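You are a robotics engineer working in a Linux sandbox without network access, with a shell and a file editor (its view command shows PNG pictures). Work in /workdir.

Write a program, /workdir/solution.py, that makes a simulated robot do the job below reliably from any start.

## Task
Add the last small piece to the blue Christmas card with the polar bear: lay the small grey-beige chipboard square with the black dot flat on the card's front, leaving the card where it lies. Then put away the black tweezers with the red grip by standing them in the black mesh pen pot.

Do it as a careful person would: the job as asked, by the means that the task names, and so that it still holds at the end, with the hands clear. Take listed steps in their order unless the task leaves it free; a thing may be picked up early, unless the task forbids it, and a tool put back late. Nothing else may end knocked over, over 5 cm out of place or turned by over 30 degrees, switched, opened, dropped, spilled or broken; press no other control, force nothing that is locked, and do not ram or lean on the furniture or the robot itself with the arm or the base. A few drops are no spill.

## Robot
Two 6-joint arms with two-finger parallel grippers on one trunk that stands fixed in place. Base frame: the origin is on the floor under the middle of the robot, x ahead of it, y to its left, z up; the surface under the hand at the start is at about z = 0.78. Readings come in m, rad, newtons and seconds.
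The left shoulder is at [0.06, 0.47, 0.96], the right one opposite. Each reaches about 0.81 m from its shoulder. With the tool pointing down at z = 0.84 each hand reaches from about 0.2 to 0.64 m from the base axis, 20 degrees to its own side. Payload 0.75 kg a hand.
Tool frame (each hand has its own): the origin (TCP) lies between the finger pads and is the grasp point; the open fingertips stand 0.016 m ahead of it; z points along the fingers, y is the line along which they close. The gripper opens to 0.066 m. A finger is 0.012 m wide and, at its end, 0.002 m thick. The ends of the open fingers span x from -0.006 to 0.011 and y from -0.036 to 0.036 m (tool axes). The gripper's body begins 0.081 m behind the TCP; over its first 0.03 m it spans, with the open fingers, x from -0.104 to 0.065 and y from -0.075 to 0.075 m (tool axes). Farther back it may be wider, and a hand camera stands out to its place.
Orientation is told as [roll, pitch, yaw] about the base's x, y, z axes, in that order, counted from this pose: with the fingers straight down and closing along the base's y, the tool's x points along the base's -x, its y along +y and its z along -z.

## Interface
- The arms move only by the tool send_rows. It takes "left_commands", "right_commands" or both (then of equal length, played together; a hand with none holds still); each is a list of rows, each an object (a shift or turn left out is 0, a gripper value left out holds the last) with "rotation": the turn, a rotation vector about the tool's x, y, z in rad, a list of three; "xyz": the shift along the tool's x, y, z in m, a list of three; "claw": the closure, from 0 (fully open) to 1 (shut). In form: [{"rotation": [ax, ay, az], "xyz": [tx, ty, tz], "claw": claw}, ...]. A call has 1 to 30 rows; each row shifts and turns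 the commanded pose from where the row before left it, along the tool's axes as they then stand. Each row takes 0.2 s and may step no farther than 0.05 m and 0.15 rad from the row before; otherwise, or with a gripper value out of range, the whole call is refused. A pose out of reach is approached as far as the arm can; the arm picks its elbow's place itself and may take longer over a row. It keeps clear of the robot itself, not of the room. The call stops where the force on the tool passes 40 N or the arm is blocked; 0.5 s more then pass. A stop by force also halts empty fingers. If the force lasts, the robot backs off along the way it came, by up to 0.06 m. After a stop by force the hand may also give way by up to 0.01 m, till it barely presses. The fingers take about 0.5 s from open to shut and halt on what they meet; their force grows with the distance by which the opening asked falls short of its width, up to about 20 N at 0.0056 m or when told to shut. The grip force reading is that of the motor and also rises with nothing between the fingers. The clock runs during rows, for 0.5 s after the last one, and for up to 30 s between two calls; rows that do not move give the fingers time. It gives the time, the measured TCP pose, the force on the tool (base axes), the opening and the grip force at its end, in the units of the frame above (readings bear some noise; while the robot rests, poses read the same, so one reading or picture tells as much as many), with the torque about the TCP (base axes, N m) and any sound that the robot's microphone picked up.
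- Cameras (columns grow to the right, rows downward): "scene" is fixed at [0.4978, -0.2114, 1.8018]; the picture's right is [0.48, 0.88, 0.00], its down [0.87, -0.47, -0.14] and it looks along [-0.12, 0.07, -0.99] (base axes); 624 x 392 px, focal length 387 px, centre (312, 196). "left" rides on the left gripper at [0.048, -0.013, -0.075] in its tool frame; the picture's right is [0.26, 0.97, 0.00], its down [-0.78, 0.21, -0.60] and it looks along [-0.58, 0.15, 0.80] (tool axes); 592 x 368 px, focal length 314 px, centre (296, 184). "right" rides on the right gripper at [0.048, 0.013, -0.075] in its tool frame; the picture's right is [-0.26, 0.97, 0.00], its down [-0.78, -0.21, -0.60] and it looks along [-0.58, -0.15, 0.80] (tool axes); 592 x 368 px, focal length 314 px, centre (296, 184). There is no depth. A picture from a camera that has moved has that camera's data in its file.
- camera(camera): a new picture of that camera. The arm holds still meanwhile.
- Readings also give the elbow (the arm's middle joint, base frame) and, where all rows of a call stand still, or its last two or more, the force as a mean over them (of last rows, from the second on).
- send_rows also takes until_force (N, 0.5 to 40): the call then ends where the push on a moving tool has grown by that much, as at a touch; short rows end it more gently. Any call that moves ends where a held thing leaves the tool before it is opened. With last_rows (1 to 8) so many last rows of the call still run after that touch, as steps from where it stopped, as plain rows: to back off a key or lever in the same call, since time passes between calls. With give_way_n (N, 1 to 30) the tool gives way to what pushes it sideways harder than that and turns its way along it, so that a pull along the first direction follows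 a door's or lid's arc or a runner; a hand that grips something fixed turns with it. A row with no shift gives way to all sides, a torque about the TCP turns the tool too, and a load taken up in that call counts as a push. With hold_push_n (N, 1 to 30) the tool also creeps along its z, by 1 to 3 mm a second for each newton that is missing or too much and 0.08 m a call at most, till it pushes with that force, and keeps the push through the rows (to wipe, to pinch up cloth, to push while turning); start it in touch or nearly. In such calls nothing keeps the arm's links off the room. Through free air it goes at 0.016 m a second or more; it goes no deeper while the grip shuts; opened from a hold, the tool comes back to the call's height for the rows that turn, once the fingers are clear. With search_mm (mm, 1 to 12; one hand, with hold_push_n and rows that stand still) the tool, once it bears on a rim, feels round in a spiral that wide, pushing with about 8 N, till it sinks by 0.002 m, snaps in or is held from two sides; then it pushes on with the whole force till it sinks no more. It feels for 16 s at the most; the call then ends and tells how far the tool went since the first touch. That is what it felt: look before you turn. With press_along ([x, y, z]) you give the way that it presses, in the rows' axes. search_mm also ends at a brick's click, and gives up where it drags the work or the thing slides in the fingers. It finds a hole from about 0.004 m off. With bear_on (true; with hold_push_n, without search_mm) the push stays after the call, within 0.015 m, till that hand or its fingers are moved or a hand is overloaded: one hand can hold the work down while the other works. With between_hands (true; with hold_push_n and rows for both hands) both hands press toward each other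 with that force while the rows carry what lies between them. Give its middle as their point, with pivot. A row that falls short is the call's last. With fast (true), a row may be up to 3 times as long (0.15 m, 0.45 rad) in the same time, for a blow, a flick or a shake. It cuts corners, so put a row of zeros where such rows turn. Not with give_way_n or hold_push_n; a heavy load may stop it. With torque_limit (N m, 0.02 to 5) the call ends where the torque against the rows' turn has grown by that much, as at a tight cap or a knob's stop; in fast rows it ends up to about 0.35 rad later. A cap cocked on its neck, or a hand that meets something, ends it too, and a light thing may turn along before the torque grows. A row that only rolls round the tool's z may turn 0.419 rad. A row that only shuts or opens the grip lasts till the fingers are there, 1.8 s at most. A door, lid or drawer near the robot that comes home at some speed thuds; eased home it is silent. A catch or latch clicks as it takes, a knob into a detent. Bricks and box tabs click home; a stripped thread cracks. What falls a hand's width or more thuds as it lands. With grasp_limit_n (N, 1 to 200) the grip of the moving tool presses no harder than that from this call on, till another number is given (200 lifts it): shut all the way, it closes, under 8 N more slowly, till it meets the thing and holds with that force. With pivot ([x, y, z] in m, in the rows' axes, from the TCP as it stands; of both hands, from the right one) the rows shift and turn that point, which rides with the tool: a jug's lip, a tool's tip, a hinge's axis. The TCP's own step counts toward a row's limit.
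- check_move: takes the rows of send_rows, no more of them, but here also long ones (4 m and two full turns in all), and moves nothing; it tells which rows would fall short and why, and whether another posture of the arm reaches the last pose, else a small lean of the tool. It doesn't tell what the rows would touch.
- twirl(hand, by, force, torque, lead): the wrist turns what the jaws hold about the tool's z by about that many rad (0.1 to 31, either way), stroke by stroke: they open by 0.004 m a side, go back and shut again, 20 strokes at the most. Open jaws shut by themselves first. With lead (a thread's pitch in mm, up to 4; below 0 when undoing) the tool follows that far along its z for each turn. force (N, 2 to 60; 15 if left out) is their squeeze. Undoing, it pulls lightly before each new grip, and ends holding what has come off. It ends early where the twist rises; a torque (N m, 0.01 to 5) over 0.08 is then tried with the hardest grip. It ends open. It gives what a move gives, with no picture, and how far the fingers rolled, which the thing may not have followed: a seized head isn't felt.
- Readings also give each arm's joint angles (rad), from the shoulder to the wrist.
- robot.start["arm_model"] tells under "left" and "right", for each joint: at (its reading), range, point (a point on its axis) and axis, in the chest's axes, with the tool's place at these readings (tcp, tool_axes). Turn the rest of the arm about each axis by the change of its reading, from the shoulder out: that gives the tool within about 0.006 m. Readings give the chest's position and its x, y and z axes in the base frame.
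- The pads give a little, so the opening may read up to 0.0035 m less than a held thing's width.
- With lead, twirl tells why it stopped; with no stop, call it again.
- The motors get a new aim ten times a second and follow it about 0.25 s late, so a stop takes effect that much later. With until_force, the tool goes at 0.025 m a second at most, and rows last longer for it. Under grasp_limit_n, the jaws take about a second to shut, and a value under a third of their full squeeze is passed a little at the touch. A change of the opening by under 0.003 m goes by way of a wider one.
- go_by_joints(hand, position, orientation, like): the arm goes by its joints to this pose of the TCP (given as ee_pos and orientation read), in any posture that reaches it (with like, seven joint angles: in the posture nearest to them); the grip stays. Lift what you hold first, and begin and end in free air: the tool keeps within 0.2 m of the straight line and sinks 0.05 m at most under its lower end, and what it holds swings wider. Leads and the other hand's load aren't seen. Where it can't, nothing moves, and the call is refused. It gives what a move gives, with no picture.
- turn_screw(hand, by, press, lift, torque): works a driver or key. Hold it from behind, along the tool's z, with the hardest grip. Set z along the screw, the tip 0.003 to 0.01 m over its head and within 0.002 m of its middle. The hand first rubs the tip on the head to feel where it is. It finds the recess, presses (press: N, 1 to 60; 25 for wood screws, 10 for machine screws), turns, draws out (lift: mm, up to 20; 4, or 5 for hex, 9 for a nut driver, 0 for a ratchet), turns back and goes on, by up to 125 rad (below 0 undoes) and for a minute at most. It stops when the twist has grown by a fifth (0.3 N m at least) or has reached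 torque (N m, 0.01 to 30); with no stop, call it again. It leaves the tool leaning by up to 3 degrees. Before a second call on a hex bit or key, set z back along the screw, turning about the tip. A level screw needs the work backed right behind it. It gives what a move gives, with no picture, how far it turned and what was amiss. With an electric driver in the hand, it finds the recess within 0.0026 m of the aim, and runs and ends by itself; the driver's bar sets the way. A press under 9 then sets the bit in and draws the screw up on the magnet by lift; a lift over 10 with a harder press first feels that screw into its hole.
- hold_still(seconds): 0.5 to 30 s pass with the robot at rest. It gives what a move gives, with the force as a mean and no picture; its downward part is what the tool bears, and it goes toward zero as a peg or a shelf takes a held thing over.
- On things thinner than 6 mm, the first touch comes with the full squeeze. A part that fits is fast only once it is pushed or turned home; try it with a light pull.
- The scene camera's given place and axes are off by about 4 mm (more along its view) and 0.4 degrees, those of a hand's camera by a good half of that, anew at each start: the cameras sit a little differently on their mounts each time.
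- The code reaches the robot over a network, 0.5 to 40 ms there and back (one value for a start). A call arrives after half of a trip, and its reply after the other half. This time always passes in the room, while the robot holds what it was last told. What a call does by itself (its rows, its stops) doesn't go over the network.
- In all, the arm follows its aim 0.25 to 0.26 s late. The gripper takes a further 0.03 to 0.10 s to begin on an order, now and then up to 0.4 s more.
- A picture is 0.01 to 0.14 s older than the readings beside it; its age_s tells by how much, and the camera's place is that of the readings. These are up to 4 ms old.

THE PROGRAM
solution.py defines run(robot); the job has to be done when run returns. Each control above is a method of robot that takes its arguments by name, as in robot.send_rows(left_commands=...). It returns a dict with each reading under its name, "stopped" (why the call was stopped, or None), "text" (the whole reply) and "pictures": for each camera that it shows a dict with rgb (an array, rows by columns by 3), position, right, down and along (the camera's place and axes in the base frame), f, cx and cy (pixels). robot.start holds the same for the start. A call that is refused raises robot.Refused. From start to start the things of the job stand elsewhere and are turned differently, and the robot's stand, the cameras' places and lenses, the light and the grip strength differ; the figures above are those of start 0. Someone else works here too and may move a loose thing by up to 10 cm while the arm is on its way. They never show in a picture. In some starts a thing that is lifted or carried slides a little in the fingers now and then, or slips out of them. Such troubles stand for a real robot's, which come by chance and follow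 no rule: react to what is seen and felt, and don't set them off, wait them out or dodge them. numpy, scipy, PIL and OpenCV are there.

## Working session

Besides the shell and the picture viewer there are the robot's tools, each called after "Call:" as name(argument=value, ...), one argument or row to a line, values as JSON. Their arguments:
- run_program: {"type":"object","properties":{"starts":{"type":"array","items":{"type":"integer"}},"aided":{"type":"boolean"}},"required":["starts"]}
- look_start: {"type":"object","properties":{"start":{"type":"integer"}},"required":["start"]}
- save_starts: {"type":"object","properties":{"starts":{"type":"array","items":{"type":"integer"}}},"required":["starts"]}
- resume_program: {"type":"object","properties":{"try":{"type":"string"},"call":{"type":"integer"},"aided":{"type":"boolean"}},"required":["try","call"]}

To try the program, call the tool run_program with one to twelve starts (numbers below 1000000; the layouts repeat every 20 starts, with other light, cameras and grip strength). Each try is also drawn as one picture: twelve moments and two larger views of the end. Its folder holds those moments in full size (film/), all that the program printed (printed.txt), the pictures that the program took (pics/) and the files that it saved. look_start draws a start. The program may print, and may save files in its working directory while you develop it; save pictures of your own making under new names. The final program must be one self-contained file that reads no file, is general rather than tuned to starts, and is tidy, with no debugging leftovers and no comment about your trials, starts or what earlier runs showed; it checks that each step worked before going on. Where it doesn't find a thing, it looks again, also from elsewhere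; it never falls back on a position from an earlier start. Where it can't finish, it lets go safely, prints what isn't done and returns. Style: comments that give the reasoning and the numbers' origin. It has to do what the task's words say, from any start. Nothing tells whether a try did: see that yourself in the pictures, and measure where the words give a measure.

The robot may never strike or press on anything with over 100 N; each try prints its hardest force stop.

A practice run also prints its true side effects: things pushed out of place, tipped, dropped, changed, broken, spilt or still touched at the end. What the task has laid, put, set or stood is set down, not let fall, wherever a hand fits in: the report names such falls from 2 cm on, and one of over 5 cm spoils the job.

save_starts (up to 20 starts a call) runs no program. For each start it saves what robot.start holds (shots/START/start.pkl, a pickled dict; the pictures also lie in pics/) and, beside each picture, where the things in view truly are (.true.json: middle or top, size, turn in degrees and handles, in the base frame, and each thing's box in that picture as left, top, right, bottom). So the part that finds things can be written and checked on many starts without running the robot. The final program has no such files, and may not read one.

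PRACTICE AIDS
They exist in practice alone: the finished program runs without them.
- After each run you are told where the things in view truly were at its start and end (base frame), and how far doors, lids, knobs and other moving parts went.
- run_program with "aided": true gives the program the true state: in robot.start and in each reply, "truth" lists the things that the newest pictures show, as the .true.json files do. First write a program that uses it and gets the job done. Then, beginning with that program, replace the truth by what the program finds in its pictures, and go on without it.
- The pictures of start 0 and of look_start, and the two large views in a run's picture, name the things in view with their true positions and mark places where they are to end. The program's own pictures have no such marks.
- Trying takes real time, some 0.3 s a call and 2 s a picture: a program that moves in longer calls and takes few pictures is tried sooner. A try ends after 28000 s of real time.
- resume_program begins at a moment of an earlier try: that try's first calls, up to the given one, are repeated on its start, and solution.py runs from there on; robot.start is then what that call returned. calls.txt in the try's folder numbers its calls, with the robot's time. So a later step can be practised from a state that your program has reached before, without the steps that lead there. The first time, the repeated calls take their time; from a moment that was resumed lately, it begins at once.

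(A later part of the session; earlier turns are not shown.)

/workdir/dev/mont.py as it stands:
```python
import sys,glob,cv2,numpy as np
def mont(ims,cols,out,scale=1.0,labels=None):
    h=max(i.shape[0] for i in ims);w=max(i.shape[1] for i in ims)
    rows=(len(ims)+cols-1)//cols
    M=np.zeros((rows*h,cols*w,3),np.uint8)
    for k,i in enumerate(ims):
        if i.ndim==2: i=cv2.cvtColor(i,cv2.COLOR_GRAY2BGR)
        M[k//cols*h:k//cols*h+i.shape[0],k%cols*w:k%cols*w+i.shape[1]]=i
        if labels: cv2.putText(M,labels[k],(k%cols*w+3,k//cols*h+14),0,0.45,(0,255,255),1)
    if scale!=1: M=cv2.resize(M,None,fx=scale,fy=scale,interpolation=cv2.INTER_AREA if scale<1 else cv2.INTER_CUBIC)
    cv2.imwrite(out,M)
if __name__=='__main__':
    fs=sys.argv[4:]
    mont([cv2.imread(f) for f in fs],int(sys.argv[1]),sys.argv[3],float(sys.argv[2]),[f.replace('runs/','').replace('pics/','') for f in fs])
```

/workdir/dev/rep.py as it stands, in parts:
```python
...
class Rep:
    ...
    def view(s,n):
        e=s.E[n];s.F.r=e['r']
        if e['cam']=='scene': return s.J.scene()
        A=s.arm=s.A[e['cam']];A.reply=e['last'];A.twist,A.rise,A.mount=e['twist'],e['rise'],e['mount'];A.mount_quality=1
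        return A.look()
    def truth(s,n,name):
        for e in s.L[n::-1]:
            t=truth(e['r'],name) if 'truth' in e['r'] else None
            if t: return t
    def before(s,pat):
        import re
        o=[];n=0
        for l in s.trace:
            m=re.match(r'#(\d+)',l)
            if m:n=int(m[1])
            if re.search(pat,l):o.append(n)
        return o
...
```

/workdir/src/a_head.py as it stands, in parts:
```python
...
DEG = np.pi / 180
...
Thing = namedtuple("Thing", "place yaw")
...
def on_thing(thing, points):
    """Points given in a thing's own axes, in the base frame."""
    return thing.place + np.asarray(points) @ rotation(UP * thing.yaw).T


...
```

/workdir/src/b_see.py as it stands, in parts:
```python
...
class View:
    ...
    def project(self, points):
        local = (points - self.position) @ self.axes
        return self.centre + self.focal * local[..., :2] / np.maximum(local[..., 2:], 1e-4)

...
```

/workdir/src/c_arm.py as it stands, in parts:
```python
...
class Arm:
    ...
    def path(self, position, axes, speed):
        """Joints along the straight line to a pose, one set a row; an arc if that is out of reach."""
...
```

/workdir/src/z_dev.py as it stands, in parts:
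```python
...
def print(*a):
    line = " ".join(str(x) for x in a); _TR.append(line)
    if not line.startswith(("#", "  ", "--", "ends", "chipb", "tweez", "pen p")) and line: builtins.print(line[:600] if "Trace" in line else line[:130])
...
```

```bash
cd /workdir && cat src/b_see.py
```

```text
# ---------------------------------------------------------------- pictures

LIGHT, RED, YELLOW = range(3)


def tones_of(rgb):
    """Log brightness, red over green and green over blue: light and colour cast only shift them."""
    red, green, blue = np.moveaxis(np.log(np.asarray(rgb, np.float32) + 4), -1, 0)
    return np.dstack([(red + green + blue) / 3, red - green, green - blue])


def sample(image, pixels):
    """The image's values at these (column, row) places; NaN outside it."""
    places = np.clip(pixels, -9, 9999).astype(np.float32).reshape(-1, pixels.shape[-2], 2)
    values = cv2.remap(image, places, None, cv2.INTER_LINEAR, borderValue=(np.nan,) * 3)
    return values.reshape(pixels.shape[:-1] + image.shape[2:])


def capped(values, cap):
    """Evidence from -1 to 1; what is hidden counts neither for nor against."""
    return np.nan_to_num(np.clip(values / cap, -1, 1))


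class View:
    """A picture with its camera. Tones are told relative to the table's wood; hidden is NaN.

    On that scale the mat is about (0.1, -0.10, -0.23), the card (0.1, -0.28, -0.23), the red
    pad (-1.0, 0.85, -0.17), and black things are below -0.8 in light.
    """

    def __init__(self, picture, wood=0.0):
        self.tones = tones_of(picture["rgb"]) - np.float32(wood)
        self.position = np.array(picture["position"], float)
        axes = np.column_stack([picture["right"], picture["down"], picture["along"]])
        self.axes = Rotation.from_matrix(axes).as_matrix()
        self.focal = picture["f"]
        self.centre = np.array([picture["cx"], picture["cy"]]) - 0.5

    def project(self, points):
        local = (points - self.position) @ self.axes
        return self.centre + self.focal * local[..., :2] / np.maximum(local[..., 2:], 1e-4)

    def rays(self, pixels):
        return (pixels - self.centre) / self.focal @ self.axes[:, :2].T + self.axes[:, 2]

    def on_level(self, pixels, z):
        rays = self.rays(pixels)
        return self.position + rays * (z - self.position[2]) / rays[..., 2:]

    def at(self, points):
        return sample(self.tones, self.project(points))

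    def plan(self, z, step, middle=WORK_MIDDLE, half=WORK_HALF):
        """A level grid of points and their tones: the picture as if seen from straight above."""
        xs, ys = (m + np.arange(-h, h, step) for m, h in zip(middle, np.broadcast_to(half, 2)))
        points = np.stack(np.meshgrid(xs, ys, z, indexing="ij"), -1)[:, :, 0]
        return points, self.at(points)

    def moved(self, pivot, turn, shift):
        other = copy.copy(self)
        other.axes = turn @ self.axes
        other.position = pivot + turn @ (self.position - pivot) + shift
        return other


def wood_tone(picture):
    """The table's tone in this camera: the yellower of the bright pixels on the work area."""
    tones = View(picture).plan(TABLE_Z, 0.005)[1].reshape(-1, 3)
    tones = tones[tones[:, LIGHT] > np.nanpercentile(tones[:, LIGHT], 90) - 0.6]
    return np.median(tones[tones[:, YELLOW] > np.percentile(tones[:, YELLOW], 92) - 0.1], axis=0)


def is_wood(tones):
    return (np.abs(tones) < [0.8, 0.1, 0.11]).all(-1)


def is_mat(tones):
    return (np.abs(tones - [0, -0.10, -0.23]) < [0.7, 0.08, 0.1]).all(-1)


def surface_under(view, place, radius):
    """The height of the table or of the mat, whichever shows more of round this place."""
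    tones = view.plan(TABLE_Z, 0.003, place, radius)[1]
    return MAT_Z if is_mat(tones).sum() > 2 * is_wood(tones).sum() else TABLE_Z


def set_on_surface(view, point, top, radius):
    """The foot of a thing whose top, this high above its surface, shows where the point does."""
    z = surface_under(view, point, radius)
    return view.on_level(view.project(point), z + top) - UP * top


def ring_steps(image, inner, outer, count):
    """Round each cell of a plan, by direction: how the value rises from one radius to the other."""
    def shifted(offset):
        matrix = np.float32([[1, 0, -offset[1]], [0, 1, -offset[0]]])
        return cv2.warpAffine(image, matrix, image.shape[::-1], borderValue=np.nan)
    return np.array([shifted(way * outer) - shifted(way * inner) for way in circle(count)])


def peak(score):
    return np.unravel_index(np.argmax(score), score.shape)


def fit_outline(image, outline, guess, spread):
    """Fit outline(parameters) = (pixels, pixels just outside them) to edges where the image rises.

    Gives the parameters and the share of the outline that lies within a pixel of such an edge.
    """
    found = guess = np.array(guess, float)
    for reach in (8, 4, 3):
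        pixels, outside = outline(found)
        normals = (outside - pixels) / np.linalg.norm(outside - pixels, axis=1, keepdims=True)
        steps = np.arange(-reach - 2, reach + 2.05, 0.1)
        profiles = sample(image, pixels[:, None] + normals[:, None] * steps[:, None])
        slopes = gaussian_filter1d(profiles, 8, axis=1, order=1, truncate=2.5)[:, 20:-20]
        slopes = np.nan_to_num(slopes)
        seen = slopes.max(1) > 0
        edges = pixels + normals * steps[20 + slopes.argmax(1), None]

        def misses(parameters):
            return ((outline(parameters)[0] - edges) * normals).sum(1)[seen]

        found = least_squares(lambda x: np.r_[misses(x), 0.5 * (x - guess) / spread], found,
                              loss="soft_l1", f_scale=0.5, x_scale=spread).x
    return found, np.sum(np.abs(misses(found)) < 1) / len(pixels)


# ---------------------------------------------------------------- finding the things

def find_square(view, before=None):
    """A black disc with light all round it, on a board that differs in hue from what it lies on."""
    step = 0.0015
    points, tones = view.plan(TABLE_Z + SQUARE_TOP, step)
    # The dot is glossy: under a highlight it is hardly darker than the board, but still bluer.
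    rises = ring_steps(tones @ np.float32([1, 2, 2]), 0.0055 / step, 0.0125 / step, 12)
    score = np.sort(np.nan_to_num(rises), axis=0)[2]
    for _ in range(6):
        if score.max() < 0.55:
            break
        near = level_distance(points, points[peak(score)]) < 0.02
        dot = points[near & (score > 0.6 * score.max())].mean(0)
        score[near] = 0
        square = board_round(view, set_on_surface(view, dot, SQUARE_TOP, 0.05))
        if square:
            return square
    return None


def board_round(view, dot):
    """The square whose dot is here, or None if no such board shows round it."""
    top = UP * SQUARE_TOP
    ring = view.at(dot + top + circle(24) * 0.012)
    if np.isnan(ring).mean() > 0.5:
        return None
    board = np.nanmedian(ring, axis=0)
    if not (abs(board[RED] + 0.02) < 0.1 and -0.25 < board[YELLOW] < -0.04):
        return None
    hues = cv2.GaussianBlur(view.tones - board, (3, 3), 0)[..., [RED, YELLOW]]
    unlike = np.minimum(np.linalg.norm(hues, axis=-1), 0.15)
    sides, normals = rectangle(SQUARE_HALF, 10)

    def outline(x, margin=0.0):
        thing = Thing(dot + top + [x[0], x[1], 0], x[2])
        return [view.project(on_thing(thing, (sides - DOT_PLACE) * x[3] + normals * out))
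                for out in (-margin, 0.002)]

    def contrast(yaw):
        inside, outside = outline([0, 0, yaw, 1], 0.002)
        return capped(sample(unlike, outside) - sample(unlike, inside), 0.1).mean()

    yaw = max(np.arange(0, 360, 4) * DEG, key=contrast)
    x, _ = fit_outline(unlike, outline, [0, 0, yaw, 1], np.array([0.001, 0.001, 0.05, 0.03]))
    if contrast(yaw) < 0.15:
        return None
    return Thing(on_thing(Thing(dot + [x[0], x[1], 0], x[2]), -DOT_PLACE * x[3]), x[2])


def find_card(view, before=None):
    """A blue rectangle of the card's size; the frame round the bear tells its top from its foot.

    A quarter of it has to show, which rules out the other blue things on the table. Near where
    it was seen before, and turned much as it was, less will do.
    """
    step = 0.002
    middle, half, yaws, least = WORK_MIDDLE, WORK_HALF, np.arange(0, 360, 4) * DEG, 0.25
    if before:
        middle, half, yaws, least = before.place, 0.2, before.yaw + np.arange(-21, 22, 3) * DEG, 0.08
    points, tones = view.plan(TABLE_Z + CARD_TOP, step, middle, half)
    bright = tones[..., LIGHT] > -0.7
    blue = bright & (tones[..., RED] < -0.18)
    evidence = np.float32(blue - 1.0 * is_wood(tones) - 0.2 * is_mat(tones))
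    deep = np.float32(capped(np.minimum(tones[..., RED] + 0.3, 0), -0.4) * blue)
    cells = np.mgrid[-45:46, -45:46].transpose(1, 2, 0) * step
    best, card = -np.inf, None
    for yaw in yaws:
        local = cells @ rotation(UP * yaw)[:2, :2]
        edge = (np.abs(local) - CARD_HALF).max(-1)
        frame = np.abs((np.abs(local - [STAMP_X, 0]) - STAMP_HALF).max(-1))
        score = cv2.filter2D(evidence, -1, np.float32(edge < 0), borderType=cv2.BORDER_CONSTANT)
        score += cv2.filter2D(deep, -1, np.float32(3 * (frame < 0.003) - (frame < 0.009)))
        if score.max() > best:
            best, card = score.max(), Thing(points[peak(score)], yaw)
    if best * step ** 2 < least * 4 * CARD_HALF.prod():
        return None
    return Thing(set_on_surface(view, card.place, CARD_TOP, 0.1), card.yaw)


def find_pot(view, middle=WORK_MIDDLE, half=WORK_HALF, least=0.45):
    """A thin dark ring at the rim's height straight above a dark disc on the table."""
    step = 0.002
    points, low = view.plan(TABLE_Z + POT_FLOOR, step, middle, half)
    high = view.plan(TABLE_Z + POT_HEIGHT - 0.001, step, middle, half)[1]
    rim = ring_steps(high[..., LIGHT], POT_RADIUS / step, POT_RADIUS / step + 3, 36)
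    foot = ring_steps(low[..., LIGHT], POT_FOOT_RADIUS / step - 2, POT_FOOT_RADIUS / step + 5, 36)
    score = (2 * capped(rim, 0.9).mean(0) + capped(foot, 0.4).mean(0)) / 3
    if score.max() < least:
        return None
    return Thing(points[peak(score)] - UP * POT_FLOOR, 0.0)


def is_pad(tones):
    return (tones[..., RED] > 0.45) & (tones[..., YELLOW] < 0.05) & (tones[..., LIGHT] > -1.7)


def find_tweezers(view, before=None):
    """Lying tweezers: a red oval with a narrow black handle, which ends in a bright rivet.

    The place is that of the spot to grip, and the yaw is toward the points.
    """
    step = 0.001
    points, tones = view.plan(MAT_Z + PAD[2], step)
    count, labels, stats, _ = cv2.connectedComponentsWithStats(np.uint8(is_pad(tones)))
    shares = stats[:, cv2.CC_STAT_AREA] * step ** 2 / (np.pi * PAD_HALF.prod())
    yaws = before.yaw + np.arange(-25, 26) * DEG if before else np.arange(360) * DEG
    along, across = heading(yaws)[:, None], heading(yaws + np.pi / 2)[:, None]
    best, found = 0.4, None
    for label in range(1, count):
        if not 0.35 < shares[label] < 2.5:
            continue
        pad = set_on_surface(view, points[labels == label].mean(0), PAD[2], 0.04)
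        handle = pad + UP * PAD[2] + along * np.linspace(-0.05, -0.02, 12)[:, None]
        light = [view.at(handle + across * side)[..., LIGHT] for side in (-0.011, -0.002, 0.002, 0.011)]
        flanks = np.hstack([light[0] - light[1], light[3] - light[2]])
        score = capped(flanks, 1.0).sum(1) / np.maximum(np.isfinite(flanks).sum(1), 12)
        score = gaussian_filter1d(score, 3, mode="wrap")
        if score.max() > best:
            best, yaw = score.max(), yaws[score.argmax()]
            found = Thing(pad - PAD[0] * heading(yaw), yaw)
    rivet = find_rivet(view, found) if found else None
    if rivet is None:
        return found
    yaw = np.arctan2(*(on_thing(found, PAD) - rivet)[1::-1])
    return Thing(on_thing(Thing(rivet, yaw), -RIVET), yaw)


def find_rivet(view, tweezers):
    """The bright spot 4.5 mm across in the black tail, if it shows within 14 mm of its place."""
    step = 0.0003
    guess = on_thing(tweezers, RIVET)
    points, tones = view.plan(guess[2], step, guess, 0.018)
    light = cv2.GaussianBlur(tones[..., LIGHT], (0, 0), 1.5)
    score = np.nan_to_num(-ring_steps(light, 0.001 / step, 0.0035 / step, 12)).min(0)
    return points[score > 0.8 * score.max()].mean(0) if score.max() > 0.4 else None


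# ---------------------------------------------------------------- the hand's true pose

def texture(view, place, step):
    """A plan of the fine grain of the surface round this place, and where it is bare."""
    points, tones = view.plan(place[2], step, place, 0.13)
    smooth = cv2.GaussianBlur(tones, (7, 7), 0)
    bare = is_wood(smooth)
    if place[2] > (TABLE_Z + MAT_Z) / 2:
        # White things on the mat are yellower than it by 0.06 or more.
        bare = is_mat(smooth)
        bare &= smooth[..., YELLOW] < np.percentile(smooth[bare, YELLOW], 15) + 0.05
    bare = cv2.erode(np.float32(bare), np.ones((7, 7)))
    light = np.nan_to_num(tones[..., LIGHT])
    shade = cv2.GaussianBlur(light * bare, (0, 0), 3) / (cv2.GaussianBlur(bare, (0, 0), 3) + 1e-6)
    return points, (cv2.GaussianBlur(light, (0, 0), 0.8) - shade) * bare, bare


def match_texture(first, second, place, reach):
    """Pixels in two views that show the same patch, each pair with a weight by direction.

    Wood grain fixes a patch across the grain far better than along it, hence the weights.
    """
    step, half = 0.0005, 16
    points, grain_a, bare_a = texture(first, place, step)
    _, grain_b, bare_b = texture(second, place, step)
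    usable = cv2.blur(bare_a * bare_b, (2 * half + 1,) * 2) > 0.7
    wide = half + reach
    pairs = []
    for i in range(wide, len(points) - wide, 12):
        for j in range(wide, len(points) - wide, 12):
            if not usable[i, j]:
                continue
            score = cv2.matchTemplate(grain_b[i - wide:i + wide + 1, j - wide:j + wide + 1],
                                      grain_a[i - half:i + half + 1, j - half:j + half + 1],
                                      cv2.TM_CCOEFF_NORMED)
            u, v = peak(score)
            if score[u, v] < 0.5 or min(u, v) == 0 or max(u, v) == 2 * reach:
                continue
            # A paraboloid through the peak and its neighbours gives the fraction of a cell.
            s = score[u - 1:u + 2, v - 1:v + 2].astype(float)
            mixed = (s[0, 2] + s[2, 0] - s[0, 0] - s[2, 2]) / 4
            bend = [[2 * s[1, 1] - s[0, 1] - s[2, 1], mixed], [mixed, 2 * s[1, 1] - s[1, 0] - s[1, 2]]]
            sharpness, ways = np.linalg.eigh(bend)
            if sharpness[0] < 1e-4:
                continue
            fraction = np.linalg.solve(bend, [s[2, 1] - s[0, 1], s[1, 2] - s[1, 0]]) / 2
            if np.abs(fraction).max() < 1.5:
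                shift = np.r_[(fraction + [u, v] - reach) * step, 0]
                pairs.append((first.project(points[i, j]), second.project(points[i, j] + shift),
                              (ways * np.sqrt(sharpness / sharpness[1])).T))
    if len(pairs) < 25:
        raise Setback("too little of the table's texture shows to level the hand")
    return map(np.array, zip(*pairs))


def level_error(views, pivots, places):
    """The turn and rise of the hand that make two views agree, which show one thing at these places."""
    # Unknowns and their likely sizes: the turn (the 2 to 6 degrees given), the rise, and the
    # far smaller turn and shift by which the error changes from one view to the other.
    spread = np.r_[[4 * DEG] * 3, 0.005, [0.25 * DEG] * 3, [0.0006] * 3]

    def corrected(x):
        return (views[0].moved(pivots[0], rotation(x[:3] + x[4:7]), UP * x[3] + x[7:]),
                views[1].moved(pivots[1], rotation(x[:3]), UP * x[3]))

    def misses(x, z, pixels_a, pixels_b, weights):
        a, b = corrected(x)
        return np.einsum("nij,nj->ni", weights, (a.on_level(pixels_a, z) - b.on_level(pixels_b, z))[:, :2])

    def fitted(x, matches, trust):
        return least_squares(lambda x: np.r_[(misses(x, *matches) * trust).ravel(), x / spread], x,
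                             x_scale=spread).x

    # The thing gives a first fit, close enough not to mistake a line of the mat's grid for the next.
    pixels = [view.project(place[None]) for view, place in zip(views, places)]
    x = fitted(np.zeros(10), (places[1][2], *pixels, np.eye(2)[None]), 1 / 0.0007)
    place = np.r_[places[1][:2], surface_under(views[0], places[0], 0.12)]
    for reach, tolerances in ((7, (2e-3, 1e-3, 4e-4)), (5, (4e-4, 2e-4)), (4, (2e-4, 1e-4))):
        matches = place[2], *match_texture(*corrected(x), place, reach)
        # Narrowing the tolerance sheds false matches and things that stand above the surface.
        for tolerance in tolerances:
            squares = (misses(x, *matches) ** 2).sum(1, keepdims=True)
            x = fitted(x, matches, tolerance / (tolerance ** 2 + squares))
    if np.mean(squares < 0.0003 ** 2) < 0.4:
        raise Setback("two pictures of the table do not agree")
    return rotation(x[:3]), x[3]
```

```bash
cd /workdir && cat dev/tr.sh dev/pics.py dev/rep.py dev/tplan.py dev/tsee.py dev/bare.py dev/sub.py; cat src/z_exp.py; ls; ls -d tries/* runs/* 2>/dev/null | head -50
```

```text
#!/bin/bash
# tr.sh run start from to : condensed trace between call numbers
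awk -v a=${3:-0} -v b=${4:-9999} '/^#[0-9]/{n=substr($1,2)+0} n>=a&&n<=b' /workdir/runs/$(printf %03d $1)_start$2/trace.txt | sed -E 's/ deg \[[^]]*\]//; s/ F \[[^]]*\]//; s/ t[0-9.]+ ([lr]) / \1 /; s/ +/ /g; s/\[ /[/g; s/ yNone tNone//; s/set_opening/open/; s/move to/mv/; s/0\.([0-9]{3})[0-9]?/.\1/g' | cut -c1-150
# pics.py cols scale crop(x0,y0,x1,y1 or -) run:start:n,n,n ...
import sys;sys.path.insert(0,'/workdir/dev')
from geo import *
cols,scale=int(sys.argv[1]),float(sys.argv[2]);crop=None if sys.argv[3]=='-' else [int(x) for x in sys.argv[3].split(',')]
ims=[];lab=[]
for a in sys.argv[4:]:
    run,start,ns=a.split(':');L=load(int(run),start)
    for n in ns.split(','):
        e=[e for e in L if e['tag']=='pic' and e['n']>=int(n)][0]
        im=np.ascontiguousarray(e['r']['pictures'][e['cam']]['rgb'][...,::-1])
        if crop: im=im[crop[1]:crop[3],crop[0]:crop[2]]
        im=(255*(im/255.)**0.7).astype('uint8')
        ims.append(im);lab.append(f"s{start} #{e['n']}")
mont(ims,cols,'/tmp/a.png',scale,lab)
from tplan import *
from explib import truth
class Rep:
    def __init__(s,run,start):
        s.L=load(run,start);s.F=Fake();s.F.start=s.L[0]['r'];s.J=Job(s.F);s.A=dict(zip(('left','right'),s.J.arms))
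        s.E={e['n']:e for e in s.L[1:]};s.pics=[e['n'] for e in s.L if e['tag']=='pic']
        s.trace=open(f'/workdir/runs/{run:03d}_start{start}/trace.txt').read().split('\n')
    def view(s,n):
        e=s.E[n];s.F.r=e['r']
        if e['cam']=='scene': return s.J.scene()
        A=s.arm=s.A[e['cam']];A.reply=e['last'];A.twist,A.rise,A.mount=e['twist'],e['rise'],e['mount'];A.mount_quality=1
        return A.look()
    def truth(s,n,name):
        for e in s.L[n::-1]:
            t=truth(e['r'],name) if 'truth' in e['r'] else None
            if t: return t
    def before(s,pat):
        import re
        o=[];n=0
        for l in s.trace:
            m=re.match(r'#(\d+)',l)
            if m:n=int(m[1])
            if re.search(pat,l):o.append(n)
        return o
def lab(im,t):
    im=np.ascontiguousarray(im);cv2.putText(im,t,(5,22),0,.7,(0,255,255),2);return im
from tarm import *
exec(open('/workdir/src/d_job.py').read())
from colstat import tr
def ypr(a):
    e=Rotation.from_matrix(a@np.diag([-1.,1,-1])).as_euler('ZXY',degrees=True);return (round(e[0]),round(-e[2]),round(e[1]))
if __name__=='__main__':
  for s in range(20):
    F=Fake();F.start=pickle.load(open(f'/workdir/shots/{s}/start.pkl','rb'))
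    J=Job(F);v=View(F.start['pictures']['scene'],J.wood);T=tr(s)
    th=lambda n,z=.78:Thing(np.r_[T[n]['centre'][:2],z],T[n]['yaw']*DEG if 'yaw' in T[n] else np.arctan2(T[n]['axis'][1],T[n]['axis'][0])+np.pi/2)
    sq,cd,pot,tw=th('chipboard square'),th('card front'),th('pen pot'),th('tweezers',.786);tw=Thing(tw.place-.018*heading(81*DEG),81*DEG)
    t=time.time();o=[s];goal=goal_on(cd);p=plan_square(J.arms,sq,goal,pot)
    if p:
        y=easiest_yaw(p[0],goal,p[2],ALL_TURNS,pot)[1];a0,a1=hand_axes(p[1],p[2]),hand_axes(y,p[2])
        o+=[p[0].side[0],round(p[2]/DEG),'el %.2f %.2f'%(p[0].joints_for(touching(sq.place,a0),a0)[2],p[0].joints_for(touching(goal.place,a1),a1)[2]),round(wrapped(y-cd.yaw,np.pi/2)/DEG),round(time.time()-t,1)]
    t=time.time();a,ax=plan_tweezers(J.arms,tw,pot);pos=touching(tw.place,ax,.026);t1=time.time()-t
    tail,points=(on_thing(Thing(tw.place,hand_yaw(ax)),[TAIL,POINTS])-pos)@ax
    t=time.time();st,off=plan_standing(a,tail,points,pot)
    o+=['|',a.side[0],ypr(ax),a.joints_for(pos,ax)[1:3].round(2),round(t1,1),ypr(st),a.joints_for(pot.place+off,st).round(1),((off+st@points)*1e3).round(),round(1e3*clearance(hand_points(pot.place+off,st,.025),pot)),round(time.time()-t,1)]
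    print(*o)
import sys,time,pickle;sys.path.insert(0,'/workdir/dev')
from colstat import tr
exec(open('/workdir/src/a_head.py').read()+open('/workdir/src/b_see.py').read())
np.set_printoptions(suppress=True,linewidth=200)
import glob
for s in sorted(int(x.split('/')[-1]) for x in glob.glob('/workdir/shots/*')):
    if len(sys.argv)>1 and s<int(sys.argv[1]): continue
    d=pickle.load(open(f'/workdir/shots/{s}/start.pkl','rb'));T=tr(s);p=d['pictures']['scene']
    v=View(p,wood_tone(p));out=[];t=time.time()
    for n,f in (('chipboard square',find_square),('card front',find_card),('pen pot',find_pot),('tweezers',find_tweezers)):
        r=f(v);q=T[n];yaw=q['yaw']*DEG if 'yaw' in q else np.arctan2(q['axis'][1],q['axis'][0])+np.pi/2
        out.append('%-4s'%n[:4]+(' NONE             ' if r is None else '%4.0f%4.0f z%d %4.0fd'%(*((r.place-q['centre'])[:2]*1e3),round(r.place[2]*1e3)-780,wrapped(r.yaw-yaw)/DEG*(n!='pen pot'))))
    print('%3d'%s,' | '.join(out),'%.1fs'%(time.time()-t))
from tplan import *
def free_room(scene):
    step=.003
    points,tones=scene.plan(TABLE_Z,step)
    smooth=cv2.GaussianBlur(tones,(5,5),0)
    light=np.nan_to_num(smooth[...,LIGHT])
    usual=cv2.medianBlur(np.uint8(np.clip(128+100*light,0,255)),17)/100-1.28
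    bare=(is_wood(smooth)|is_mat(smooth)|is_wood(smooth-[0,-.05,-.115]))&(np.abs(light-usual)<0.11)
    return points,bare,cv2.distanceTransform(np.pad(np.uint8(bare),1),cv2.DIST_L2,5)[1:-1,1:-1]*step
if __name__=='__main__':
  ims=[]
  for s in (0,5,10):
    F=Fake();F.start=pickle.load(open(f'/workdir/shots/{s}/start.pkl','rb'));p=F.start['pictures']['scene'];v=View(p,wood_tone(p))
    pts,bare,room=free_room(v);im=np.nan_to_num(sample(np.float32(p['rgb']),v.project(pts)))[...,::-1].astype('uint8').copy()
    m=im.copy();m[~bare]=(0,0,255);m[room>.06]=(0,255,0)
    for x in (.3,.4,.5,.6,.7):
        for y in np.arange(-.6,.5,.1): cv2.circle(im,(int((y+.63)/.003),int((x-.22)/.003)),1,(255,0,0),-1)
    ims+=[im,m]
  mont(ims,2,'/tmp/a.png',1.6)
def sub(p,pairs):
    p='/workdir/src/'+p;s=open(p).read()
    for a,b in pairs:
        assert s.count(a)==1,(p,a,s.count(a));s=s.replace(a,b)
    open(p,'w').write(s)

def _T(name):
    for e in LOG[::-1]:
        for t in e["r"].get("truth", []):
            if t["name"] == name and t["centre"][0] < .85: return t

VAR = [(48, 38, 12, 0), (52, 38, 12, 8), (48, 45, 6, 12), (52, 45, 8, 16), (46, 42, 10, 6), (54, 42, 3, 28)]
def _run(robot):
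    job = Job(robot); job.clear_hands(); arm = job.arms[1]; home = None
    k0 = int(robot.start["left_ee_pos"][0] * 1e4) % 6
    for k in range(7):
        d, pitch, roll, skew = v = VAR[(k + k0) % 6]
        RIVET[0], PAD[0] = -d / 1e3, 0.054 - d / 1e3
        try:
            scene = job.scene(); tw = find_tweezers(scene); job.pot = find_pot(scene)
            if tw is None: break
            T0 = _T("tweezers"); home = home or T0
            job.take(arm, TWEEZERS._replace(force=16, opening=0.025, widths=(0.004, 0.02)), tw, lambda s: hand_axes(s.yaw - skew * DEG, pitch * DEG, -roll * DEG))
            t0 = arm.reply["time_s"]; T = _T("tweezers"); w = round(arm.opening * 1e3, 1), T["tilt"], T["yaw"] - T0["yaw"], _T("glue bottle")["centre"][0]
            trace(arm, "gripped"); p0, a0 = arm.pose
            try:
                arm.move(p0 + [-0.015, -0.015, 0.010], rotation(UP * (T0["yaw"] - T["yaw"]) * DEG * .5) @ a0, speed=0.05)
                for i in range(2): arm.shift([0, -.02, 0], within=.02); arm.shift([0, .02, 0], within=.02)
                T = _T("tweezers"); print("v", v, w, "held", round(arm.opening * 1e3, 1), T["tilt"])
                turn = rotation(UP * (home["yaw"] - T["yaw"]) * DEG); p, a = arm.pose
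                p = np.r_[(home["centre"] + turn @ (p - T["centre"]))[:2], p0[2]]; a = turn @ a
                for r in range(16):
                    a2 = rotation(-heading(tw.yaw) * r * DEG) @ a
                    if arm.reaches(p + [.005, 0, 0], a2): break
                job.set_down(arm, p + UP * .001, a2)
            except Setback as why: print("v", v, w, "LOST after", round(arm.reply["time_s"] - t0, 1), str(why)[:60])
        except Setback as why: print("v", v, str(why)[:40], _T("tweezers")["tilt"])
        job.tidy_up()
build.sh
dev
pics
runs
shots
solution.py
src
src_bak1
start0
runs/002_start1
runs/003_start1
runs/003_start2
runs/003_start23
runs/003_start7
runs/004_start4
runs/005_start0
runs/005_start1
runs/005_start2
runs/005_start3
runs/005_start5
runs/005_start7
runs/006_start0
runs/006_start2
runs/006_start3
runs/006_start7
runs/007_start10
runs/007_start2
runs/007_start3
runs/007_start4
runs/007_start5
runs/008_start3
runs/009_start0
runs/009_start3
runs/009_start5
runs/009_start7
runs/010_start0
runs/010_start1
runs/010_start3
runs/010_start4
runs/010_start5
```

View /workdir/start0/pics/000_scene.png

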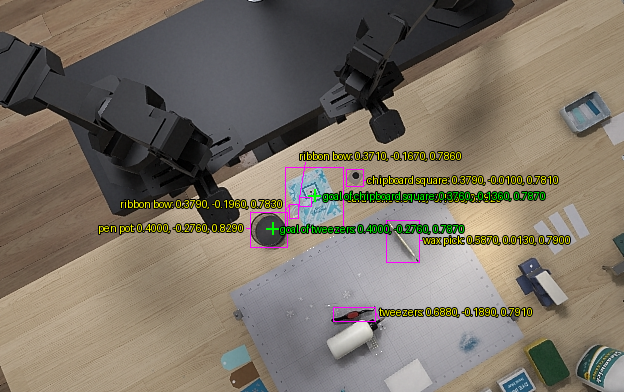

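```bash
cd /workdir && for s in 0 1 5; do echo "== $s"; grep -n -E "find_tweezers|LOST|^v " runs/010_start$s/trace.txt | grep -E "LOST|v \(" | cut -c1-140; done; dev/tr.sh 10 5 70 100; cat dev/geo.py | head -40
```

```text
== 0
== 1
19:v (52, 45, 8, 16) the hand does not see the tweezers at th 2
60:v (46, 42, 10, 6) (14.4, 11, -9.0, 0.735) held 14.4 11
109:v (54, 42, 3, 28) (13.7, 2, -31.0, 0.746) held 13.7 2
111:v (54, 42, 3, 28) (13.7, 2, -31.0, 0.746) LOST after 13.6 stopped in row 22 (right hand): the held thing left the tool
160:v (48, 38, 12, 0) (14.4, 11, -2.0, 0.746) held 14.4 10
162:v (48, 38, 12, 0) (14.4, 11, -2.0, 0.746) LOST after 13.1 stopped in row 20 (right hand): the held thing left the tool
218:v (52, 38, 12, 8) (14.8, 168, -6.0, 0.746) held 14.8 168
220:v (52, 38, 12, 8) (14.8, 168, -6.0, 0.746) LOST after 14.5 stopped in row 29 (right hand): the held thing left the tool
269:v (48, 45, 6, 12) (14.8, 175, -8.0, 0.746) held 14.4 178
== 5
35:v (48, 45, 6, 12) (14.7, 7, -7.0, 0.733) held 14.7 7
78:v (52, 45, 8, 16) (13.2, 9, -13.0, 0.736) held 13.2 9
121:v (46, 42, 10, 6) (14.5, 8, -1.0, 0.736) held 14.5 7
161:v (54, 42, 3, 28) (14.5, 3, -35.0, 0.739) held 14.5 4
163:v (54, 42, 3, 28) (14.5, 3, -35.0, 0.739) LOST after 17.2 the right hand cannot reach [ 0.692 -0.192  0.814]
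209:v (48, 38, 12, 0) (14.5, 12, -1.0, 0.739) held 14.5 11
255:v (52, 38, 12, 8) (14.7, 16, -3.0, 0.739) held 14.7 16
298:v (48, 45, 6, 12) (14.7, 7, -7.0, 0.742) held 14.7 6
#70(1) r open w66.0/0.1 
 find_tweezers [701. -191.3 786. ] y74.2
 find_pot [452. -232. 780.] y0.0
#72(1) r mv [.613 -.342 0.93 ] err [-0.2 -2. -0.5] w66.0/0.1 
#73(1) r mv [.642 -.298 .876] err [0. -0.5 -0.7] w66.0/0.0 
#74(1) r look w66.0/0.0 
 find_tweezers [696.5 -189.1 786. ] y75.2
#75(1) r mv [.660 -.253 .846 ] err [0.1 0.2 0.2] w66.0/0.1 
#76(1) r look w66.0/0.1 
 find_tweezers [696.3 -193.1 786. ] y75.2
#76(0) r level twist [-1. 0.6 -2.2] rise -0.9 w66.0/0.1 
 find_tweezers [696.1 -196.8 786. ] y73.7
#77(1) r open w27.2/0.1 
#78(1) r mv [.691 -.199 .819] err [-0.7 0.5 -0.8] w27.2/0.1 
#79(1) r look w27.2/0.1 
 find_tweezers [694. -200.1 786. ] y68.7
#81(2) r mv [.689 -.203 .819] err [-1. 0.6 -1.5] w27.2/0.1 
#82(1) r look w27.2/0.1 
 find_tweezers [695.1 -199. 786. ] y68.7
#84(2) r mv [.690 -.202 .819] err [-0.6 -0.3 -1.4] w27.2/0.0 
#85(1) r look w27.2/0.0 
 find_tweezers [694.7 -199.8 786. ] y68.7
#87(2) r touch_down to [.690 -.202 .807] err [1.6 0.9 0. ] w27.2/0.0 
#88(1) r look w27.2/0.0 
 find_tweezers [696.9 -197.7 786. ] y73.2
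#89(1) r open w14.5/15.8 tweezers[.694, -.189, .791] y-102.0 t8
#90(1) r open w14.5/15.4 
#90(2) r grip w14.5/15.4 
-- gripped
#91(1) r look w14.5/15.4 
#92(1) r mv [.676 -.217 .818 ] err [-0.3 2. -0.6] w14.5/15.0 tweezers[.679, -.202, 0.8] y-102.0 t8
#93(1) r mv [.676 -.235 .817] err [-0.3 0.3 -0.8] w14.5/15.9 tweezers[.678, -.222, .798] y-101.0 t8
#94(1) r mv [.675 -.214 .816] err [-1. 0.5 -0.7] w14.5/15.5 tweezers[.677, -.201, .798] y-101.0 t7
#95(1) r mv [.674 -.234 .815] err [0.2 0.4 0.4] w14.5/15.7 tweezers[.677, -.221, .798] y-101.0 t7
#96(1) r mv [.675 -.213 .816] err [-0.5 -0.1 0.1] w14.5/15.5 tweezers[.677, -.201, .798] y-102.0 t7
v (46, 42, 10, 6) (14.5, 8, -1.0, .736) held 14.5 7
#97(1) r mv [.686 -.202 .816 ] err [-1.2 -0.1 -0.8] w14.5/16.0 tweezers[.687, -.189, .797] y-99.0 t7
#99(2) r touch_down to [.686 -.202 .809 ] err [1.4 -0.1 0. ] w14.5/15.7 tweezers[.689, -.188, .791] y-99.0 t7
#100(1) r mv [.687 -.202 0.81 ] err [0.6 -0.1 3.7] w14.5/15.9 tweezers[0.69, -.189, .796] y-100.0 t8
import numpy as np,cv2,pickle
from scipy.spatial.transform import Rotation as Rot
from mont import mont
class Cam:
    def __init__(s,p):
        s.rgb=p['rgb'];s.p=np.array(p['position'],float)
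        s.R=Rot.from_matrix(np.c_[p['right'],p['down'],p['along']]).as_matrix()
        s.K=np.array([[p['f'],0,p['cx']-.5],[0,p['f'],p['cy']-.5],[0,0,1]])
    def proj(s,X):
        c=(np.asarray(X,float)-s.p)@s.R@s.K.T
        return c[...,:2]/c[...,2:]
    def ray(s,uv):
        uv=np.asarray(uv,float)
        return np.concatenate([uv,np.ones(uv.shape[:-1]+(1,))],-1)@np.linalg.inv(s.K).T@s.R.T
    def hit(s,uv,z):
        d=s.ray(uv);return s.p+d*((z-s.p[2])/d[...,2:])
    def ortho(s,x0,x1,y0,y1,res,z,img=None):
        X,Y=np.meshgrid(np.arange(x0,x1,res),np.arange(y0,y1,res),indexing='ij')
        P=np.stack([X,Y,np.full_like(X,z)],-1)
        uv=s.proj(P).astype('float32'); uv[((P-s.p)@s.R[:,2])<0]=-10
        return cv2.remap(s.rgb if img is None else img,uv[...,0],uv[...,1],cv2.INTER_CUBIC)
def load(run):
    import glob
    return pickle.load(open(glob.glob(f'/workdir/runs/{run:03d}_*/log.pkl')[0],'rb'))
def load(run,start=None):
    import glob
    return pickle.load(open(glob.glob(f'/workdir/runs/{run:03d}_start{"*" if start is None else start}/log.pkl')[0],'rb'))
```

```bash
cd /workdir && cat > dev/twall.py <<'EOF'
# every call of find_tweezers in the runs, replayed, against the truth
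from rep import *
import glob,re
def cases(runs):
    for d in sorted(glob.glob('/workdir/runs/*')):
        run,start=int(d.split('/')[-1][:3]),d.split('start')[-1]
        if run not in runs: continue
        R=Rep(run,start);last=None
        for n in R.before('find_tweezers'):
            if n==last or R.E[n]['tag']!='pic': continue
            last=n;yield run,start,R,n
if __name__=='__main__':
  for run,start,R,n in cases(range(7,11)):
    t=R.truth(n,'tweezers')
    if t['tilt']>25: print(run,start,n,R.E[n]['cam'],t['centre'],t['yaw'],t['tilt'])
EOF
cd dev && python3 twall.py; python3 -c "
from rep import *
R=Rep(10,5);print(R.truth(5,'tweezers'))"
```

```text
9 0 127 left [0.685, -0.18, 0.794] -116.0 90
9 0 129 left [0.685, -0.18, 0.794] -116.0 90
9 0 133 right [0.685, -0.18, 0.794] -116.0 90
9 0 139 left [0.685, -0.18, 0.794] -116.0 90
9 0 141 left [0.685, -0.18, 0.794] -116.0 90
9 0 145 right [0.685, -0.18, 0.794] -116.0 90
9 0 151 left [0.685, -0.18, 0.794] -116.0 90
9 0 153 left [0.685, -0.18, 0.794] -116.0 90
9 0 157 right [0.685, -0.18, 0.794] -116.0 90
9 0 163 left [0.685, -0.18, 0.794] -116.0 90
9 0 165 left [0.685, -0.18, 0.794] -116.0 90
9 0 169 right [0.685, -0.18, 0.794] -116.0 90
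9 0 175 left [0.685, -0.18, 0.794] -116.0 90
9 0 177 left [0.685, -0.18, 0.794] -116.0 90
9 0 181 right [0.685, -0.18, 0.794] -116.0 90
9 0 187 left [0.685, -0.18, 0.794] -116.0 90
9 0 189 left [0.685, -0.18, 0.794] -116.0 90
9 0 193 right [0.685, -0.18, 0.794] -116.0 90
9 0 199 left [0.685, -0.18, 0.794] -116.0 90
9 0 201 left [0.685, -0.18, 0.794] -116.0 90
9 0 205 right [0.685, -0.18, 0.794] -116.0 90
9 3 201 left [0.674, -0.153, 0.794] -113.0 53
9 3 203 left [0.674, -0.153, 0.794] -113.0 53
9 3 207 right [0.674, -0.153, 0.794] -113.0 53
9 3 213 left [0.674, -0.153, 0.794] -113.0 53
9 3 215 left [0.674, -0.153, 0.794] -113.0 53
9 3 219 right [0.674, -0.153, 0.794] -113.0 53
9 3 225 left [0.674, -0.153, 0.794] -113.0 53
9 3 227 left [0.674, -0.153, 0.794] -113.0 53
9 3 231 right [0.674, -0.153, 0.794] -113.0 53
9 3 237 left [0.674, -0.153, 0.794] -113.0 53
9 3 239 left [0.674, -0.153, 0.794] -113.0 53
9 3 243 right [0.674, -0.153, 0.794] -113.0 53
9 5 68 right [0.703, -0.308, 0.795] -85.0 180
9 5 70 right [0.703, -0.308, 0.795] -85.0 180
9 5 74 right [0.703, -0.308, 0.795] -85.0 180
9 5 76 right [0.703, -0.308, 0.795] -85.0 180
9 5 79 right [0.703, -0.308, 0.795] -85.0 180
9 5 96 right [0.698, -0.308, 0.795] -66.0 180
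9 5 98 right [0.698, -0.308, 0.795] -66.0 180
9 5 101 right [0.698, -0.308, 0.795] -66.0 180
9 5 106 right [0.698, -0.308, 0.795] -66.0 180
9 5 109 right [0.698, -0.308, 0.795] -66.0 180
9 5 112 right [0.701, -0.306, 0.795] -70.0 180
9 5 127 right [0.7, -0.284, 0.795] -67.0 180
9 5 129 right [0.7, -0.284, 0.795] -67.0 180
9 5 132 right [0.701, -0.284, 0.795] -68.0 180
9 5 135 right [0.706, -0.282, 0.795] -72.0 180
9 5 149 right [0.711, -0.261, 0.795] -98.0 180
9 5 151 right [0.711, -0.261, 0.795] -98.0 180
9 5 154 right [0.711, -0.261, 0.795] -98.0 180
9 5 159 right [0.711, -0.261, 0.795] -99.0 180
9 5 161 right [0.711, -0.261, 0.795] -99.0 180
9 5 164 right [0.712, -0.261, 0.795] -99.0 180
10 1 149 right [0.679, -0.186, 0.795] -117.0 180
10 1 151 right [0.679, -0.186, 0.795] -117.0 180
10 1 157 right [0.679, -0.186, 0.795] -117.0 180
10 1 162 right [0.679, -0.186, 0.795] -117.0 180
10 1 164 right [0.679, -0.186, 0.795] -117.0 180
10 1 167 right [0.679, -0.186, 0.795] -117.0 180
10 1 170 right [0.679, -0.186, 0.795] -117.0 180
10 1 173 right [0.679, -0.186, 0.795] -117.0 180
10 1 176 right [0.679, -0.186, 0.795] -117.0 180
10 1 179 right [0.679, -0.186, 0.795] -117.0 180
10 1 203 right [0.669, -0.198, 0.795] -98.0 179
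10 1 205 right [0.669, -0.198, 0.795] -98.0 179
10 1 208 right [0.669, -0.198, 0.795] -98.0 179
10 1 211 right [0.669, -0.198, 0.795] -98.0 179
10 1 216 right [0.669, -0.198, 0.795] -98.0 179
10 1 219 right [0.669, -0.198, 0.795] -98.0 179
10 1 222 right [0.669, -0.198, 0.795] -98.0 179
10 1 225 right [0.669, -0.198, 0.795] -98.0 179
{'name': 'tweezers', 'centre': [0.688, -0.189, 0.791], 'size': [0.12, 0.017, 0.009], 'yaw': -99.0, 'tilt': 2, 'foot_top_z': [0.786, 0.796]}
```

```bash
cd /workdir/dev && cat > /tmp/v.py <<'EOF'
import sys;sys.path.insert(0,'/workdir/dev')
from rep import *
from mont import mont
ims=[];labs=[]
def crop(R,n,tag):
    v=R.view(n);t=R.truth(n,'tweezers');e=R.E[n];rgb=e['r']['pictures'][e['cam']]['rgb']
    g=np.mgrid[-.03:.03:.0004,-.08:.08:.0004];th=Thing(np.r_[t['centre'][:2],.792],t['yaw']*DEG+np.pi)
    P=on_thing(th,np.stack([g[1],-g[0],0*g[0]],-1))
    im=cv2.remap(rgb,v.project(P).astype('float32'),None,cv2.INTER_CUBIC)[...,::-1]
    ims.append(np.ascontiguousarray((255*(im/255.)**.7).astype('uint8')));labs.append(f"{tag} #{n} t{t['tilt']}")
for run,s,ns in ((9,0,(124,125,131,133,110,100)),(9,3,(198,199,207,190)),(9,5,(65,68,70,79)),(10,1,(147,149,151,167)),(10,5,(71,74,76,79))):
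    R=Rep(run,s);done=set()
    for n in ns:
        n=min(p for p in R.pics if p>=n)
        if n not in done: crop(R,n,f'{run}/{s}');done.add(n)
mont(ims,4,'/tmp/a.png',1,labs)
EOF
python3 /tmp/v.py
```

```text
(no output)
```

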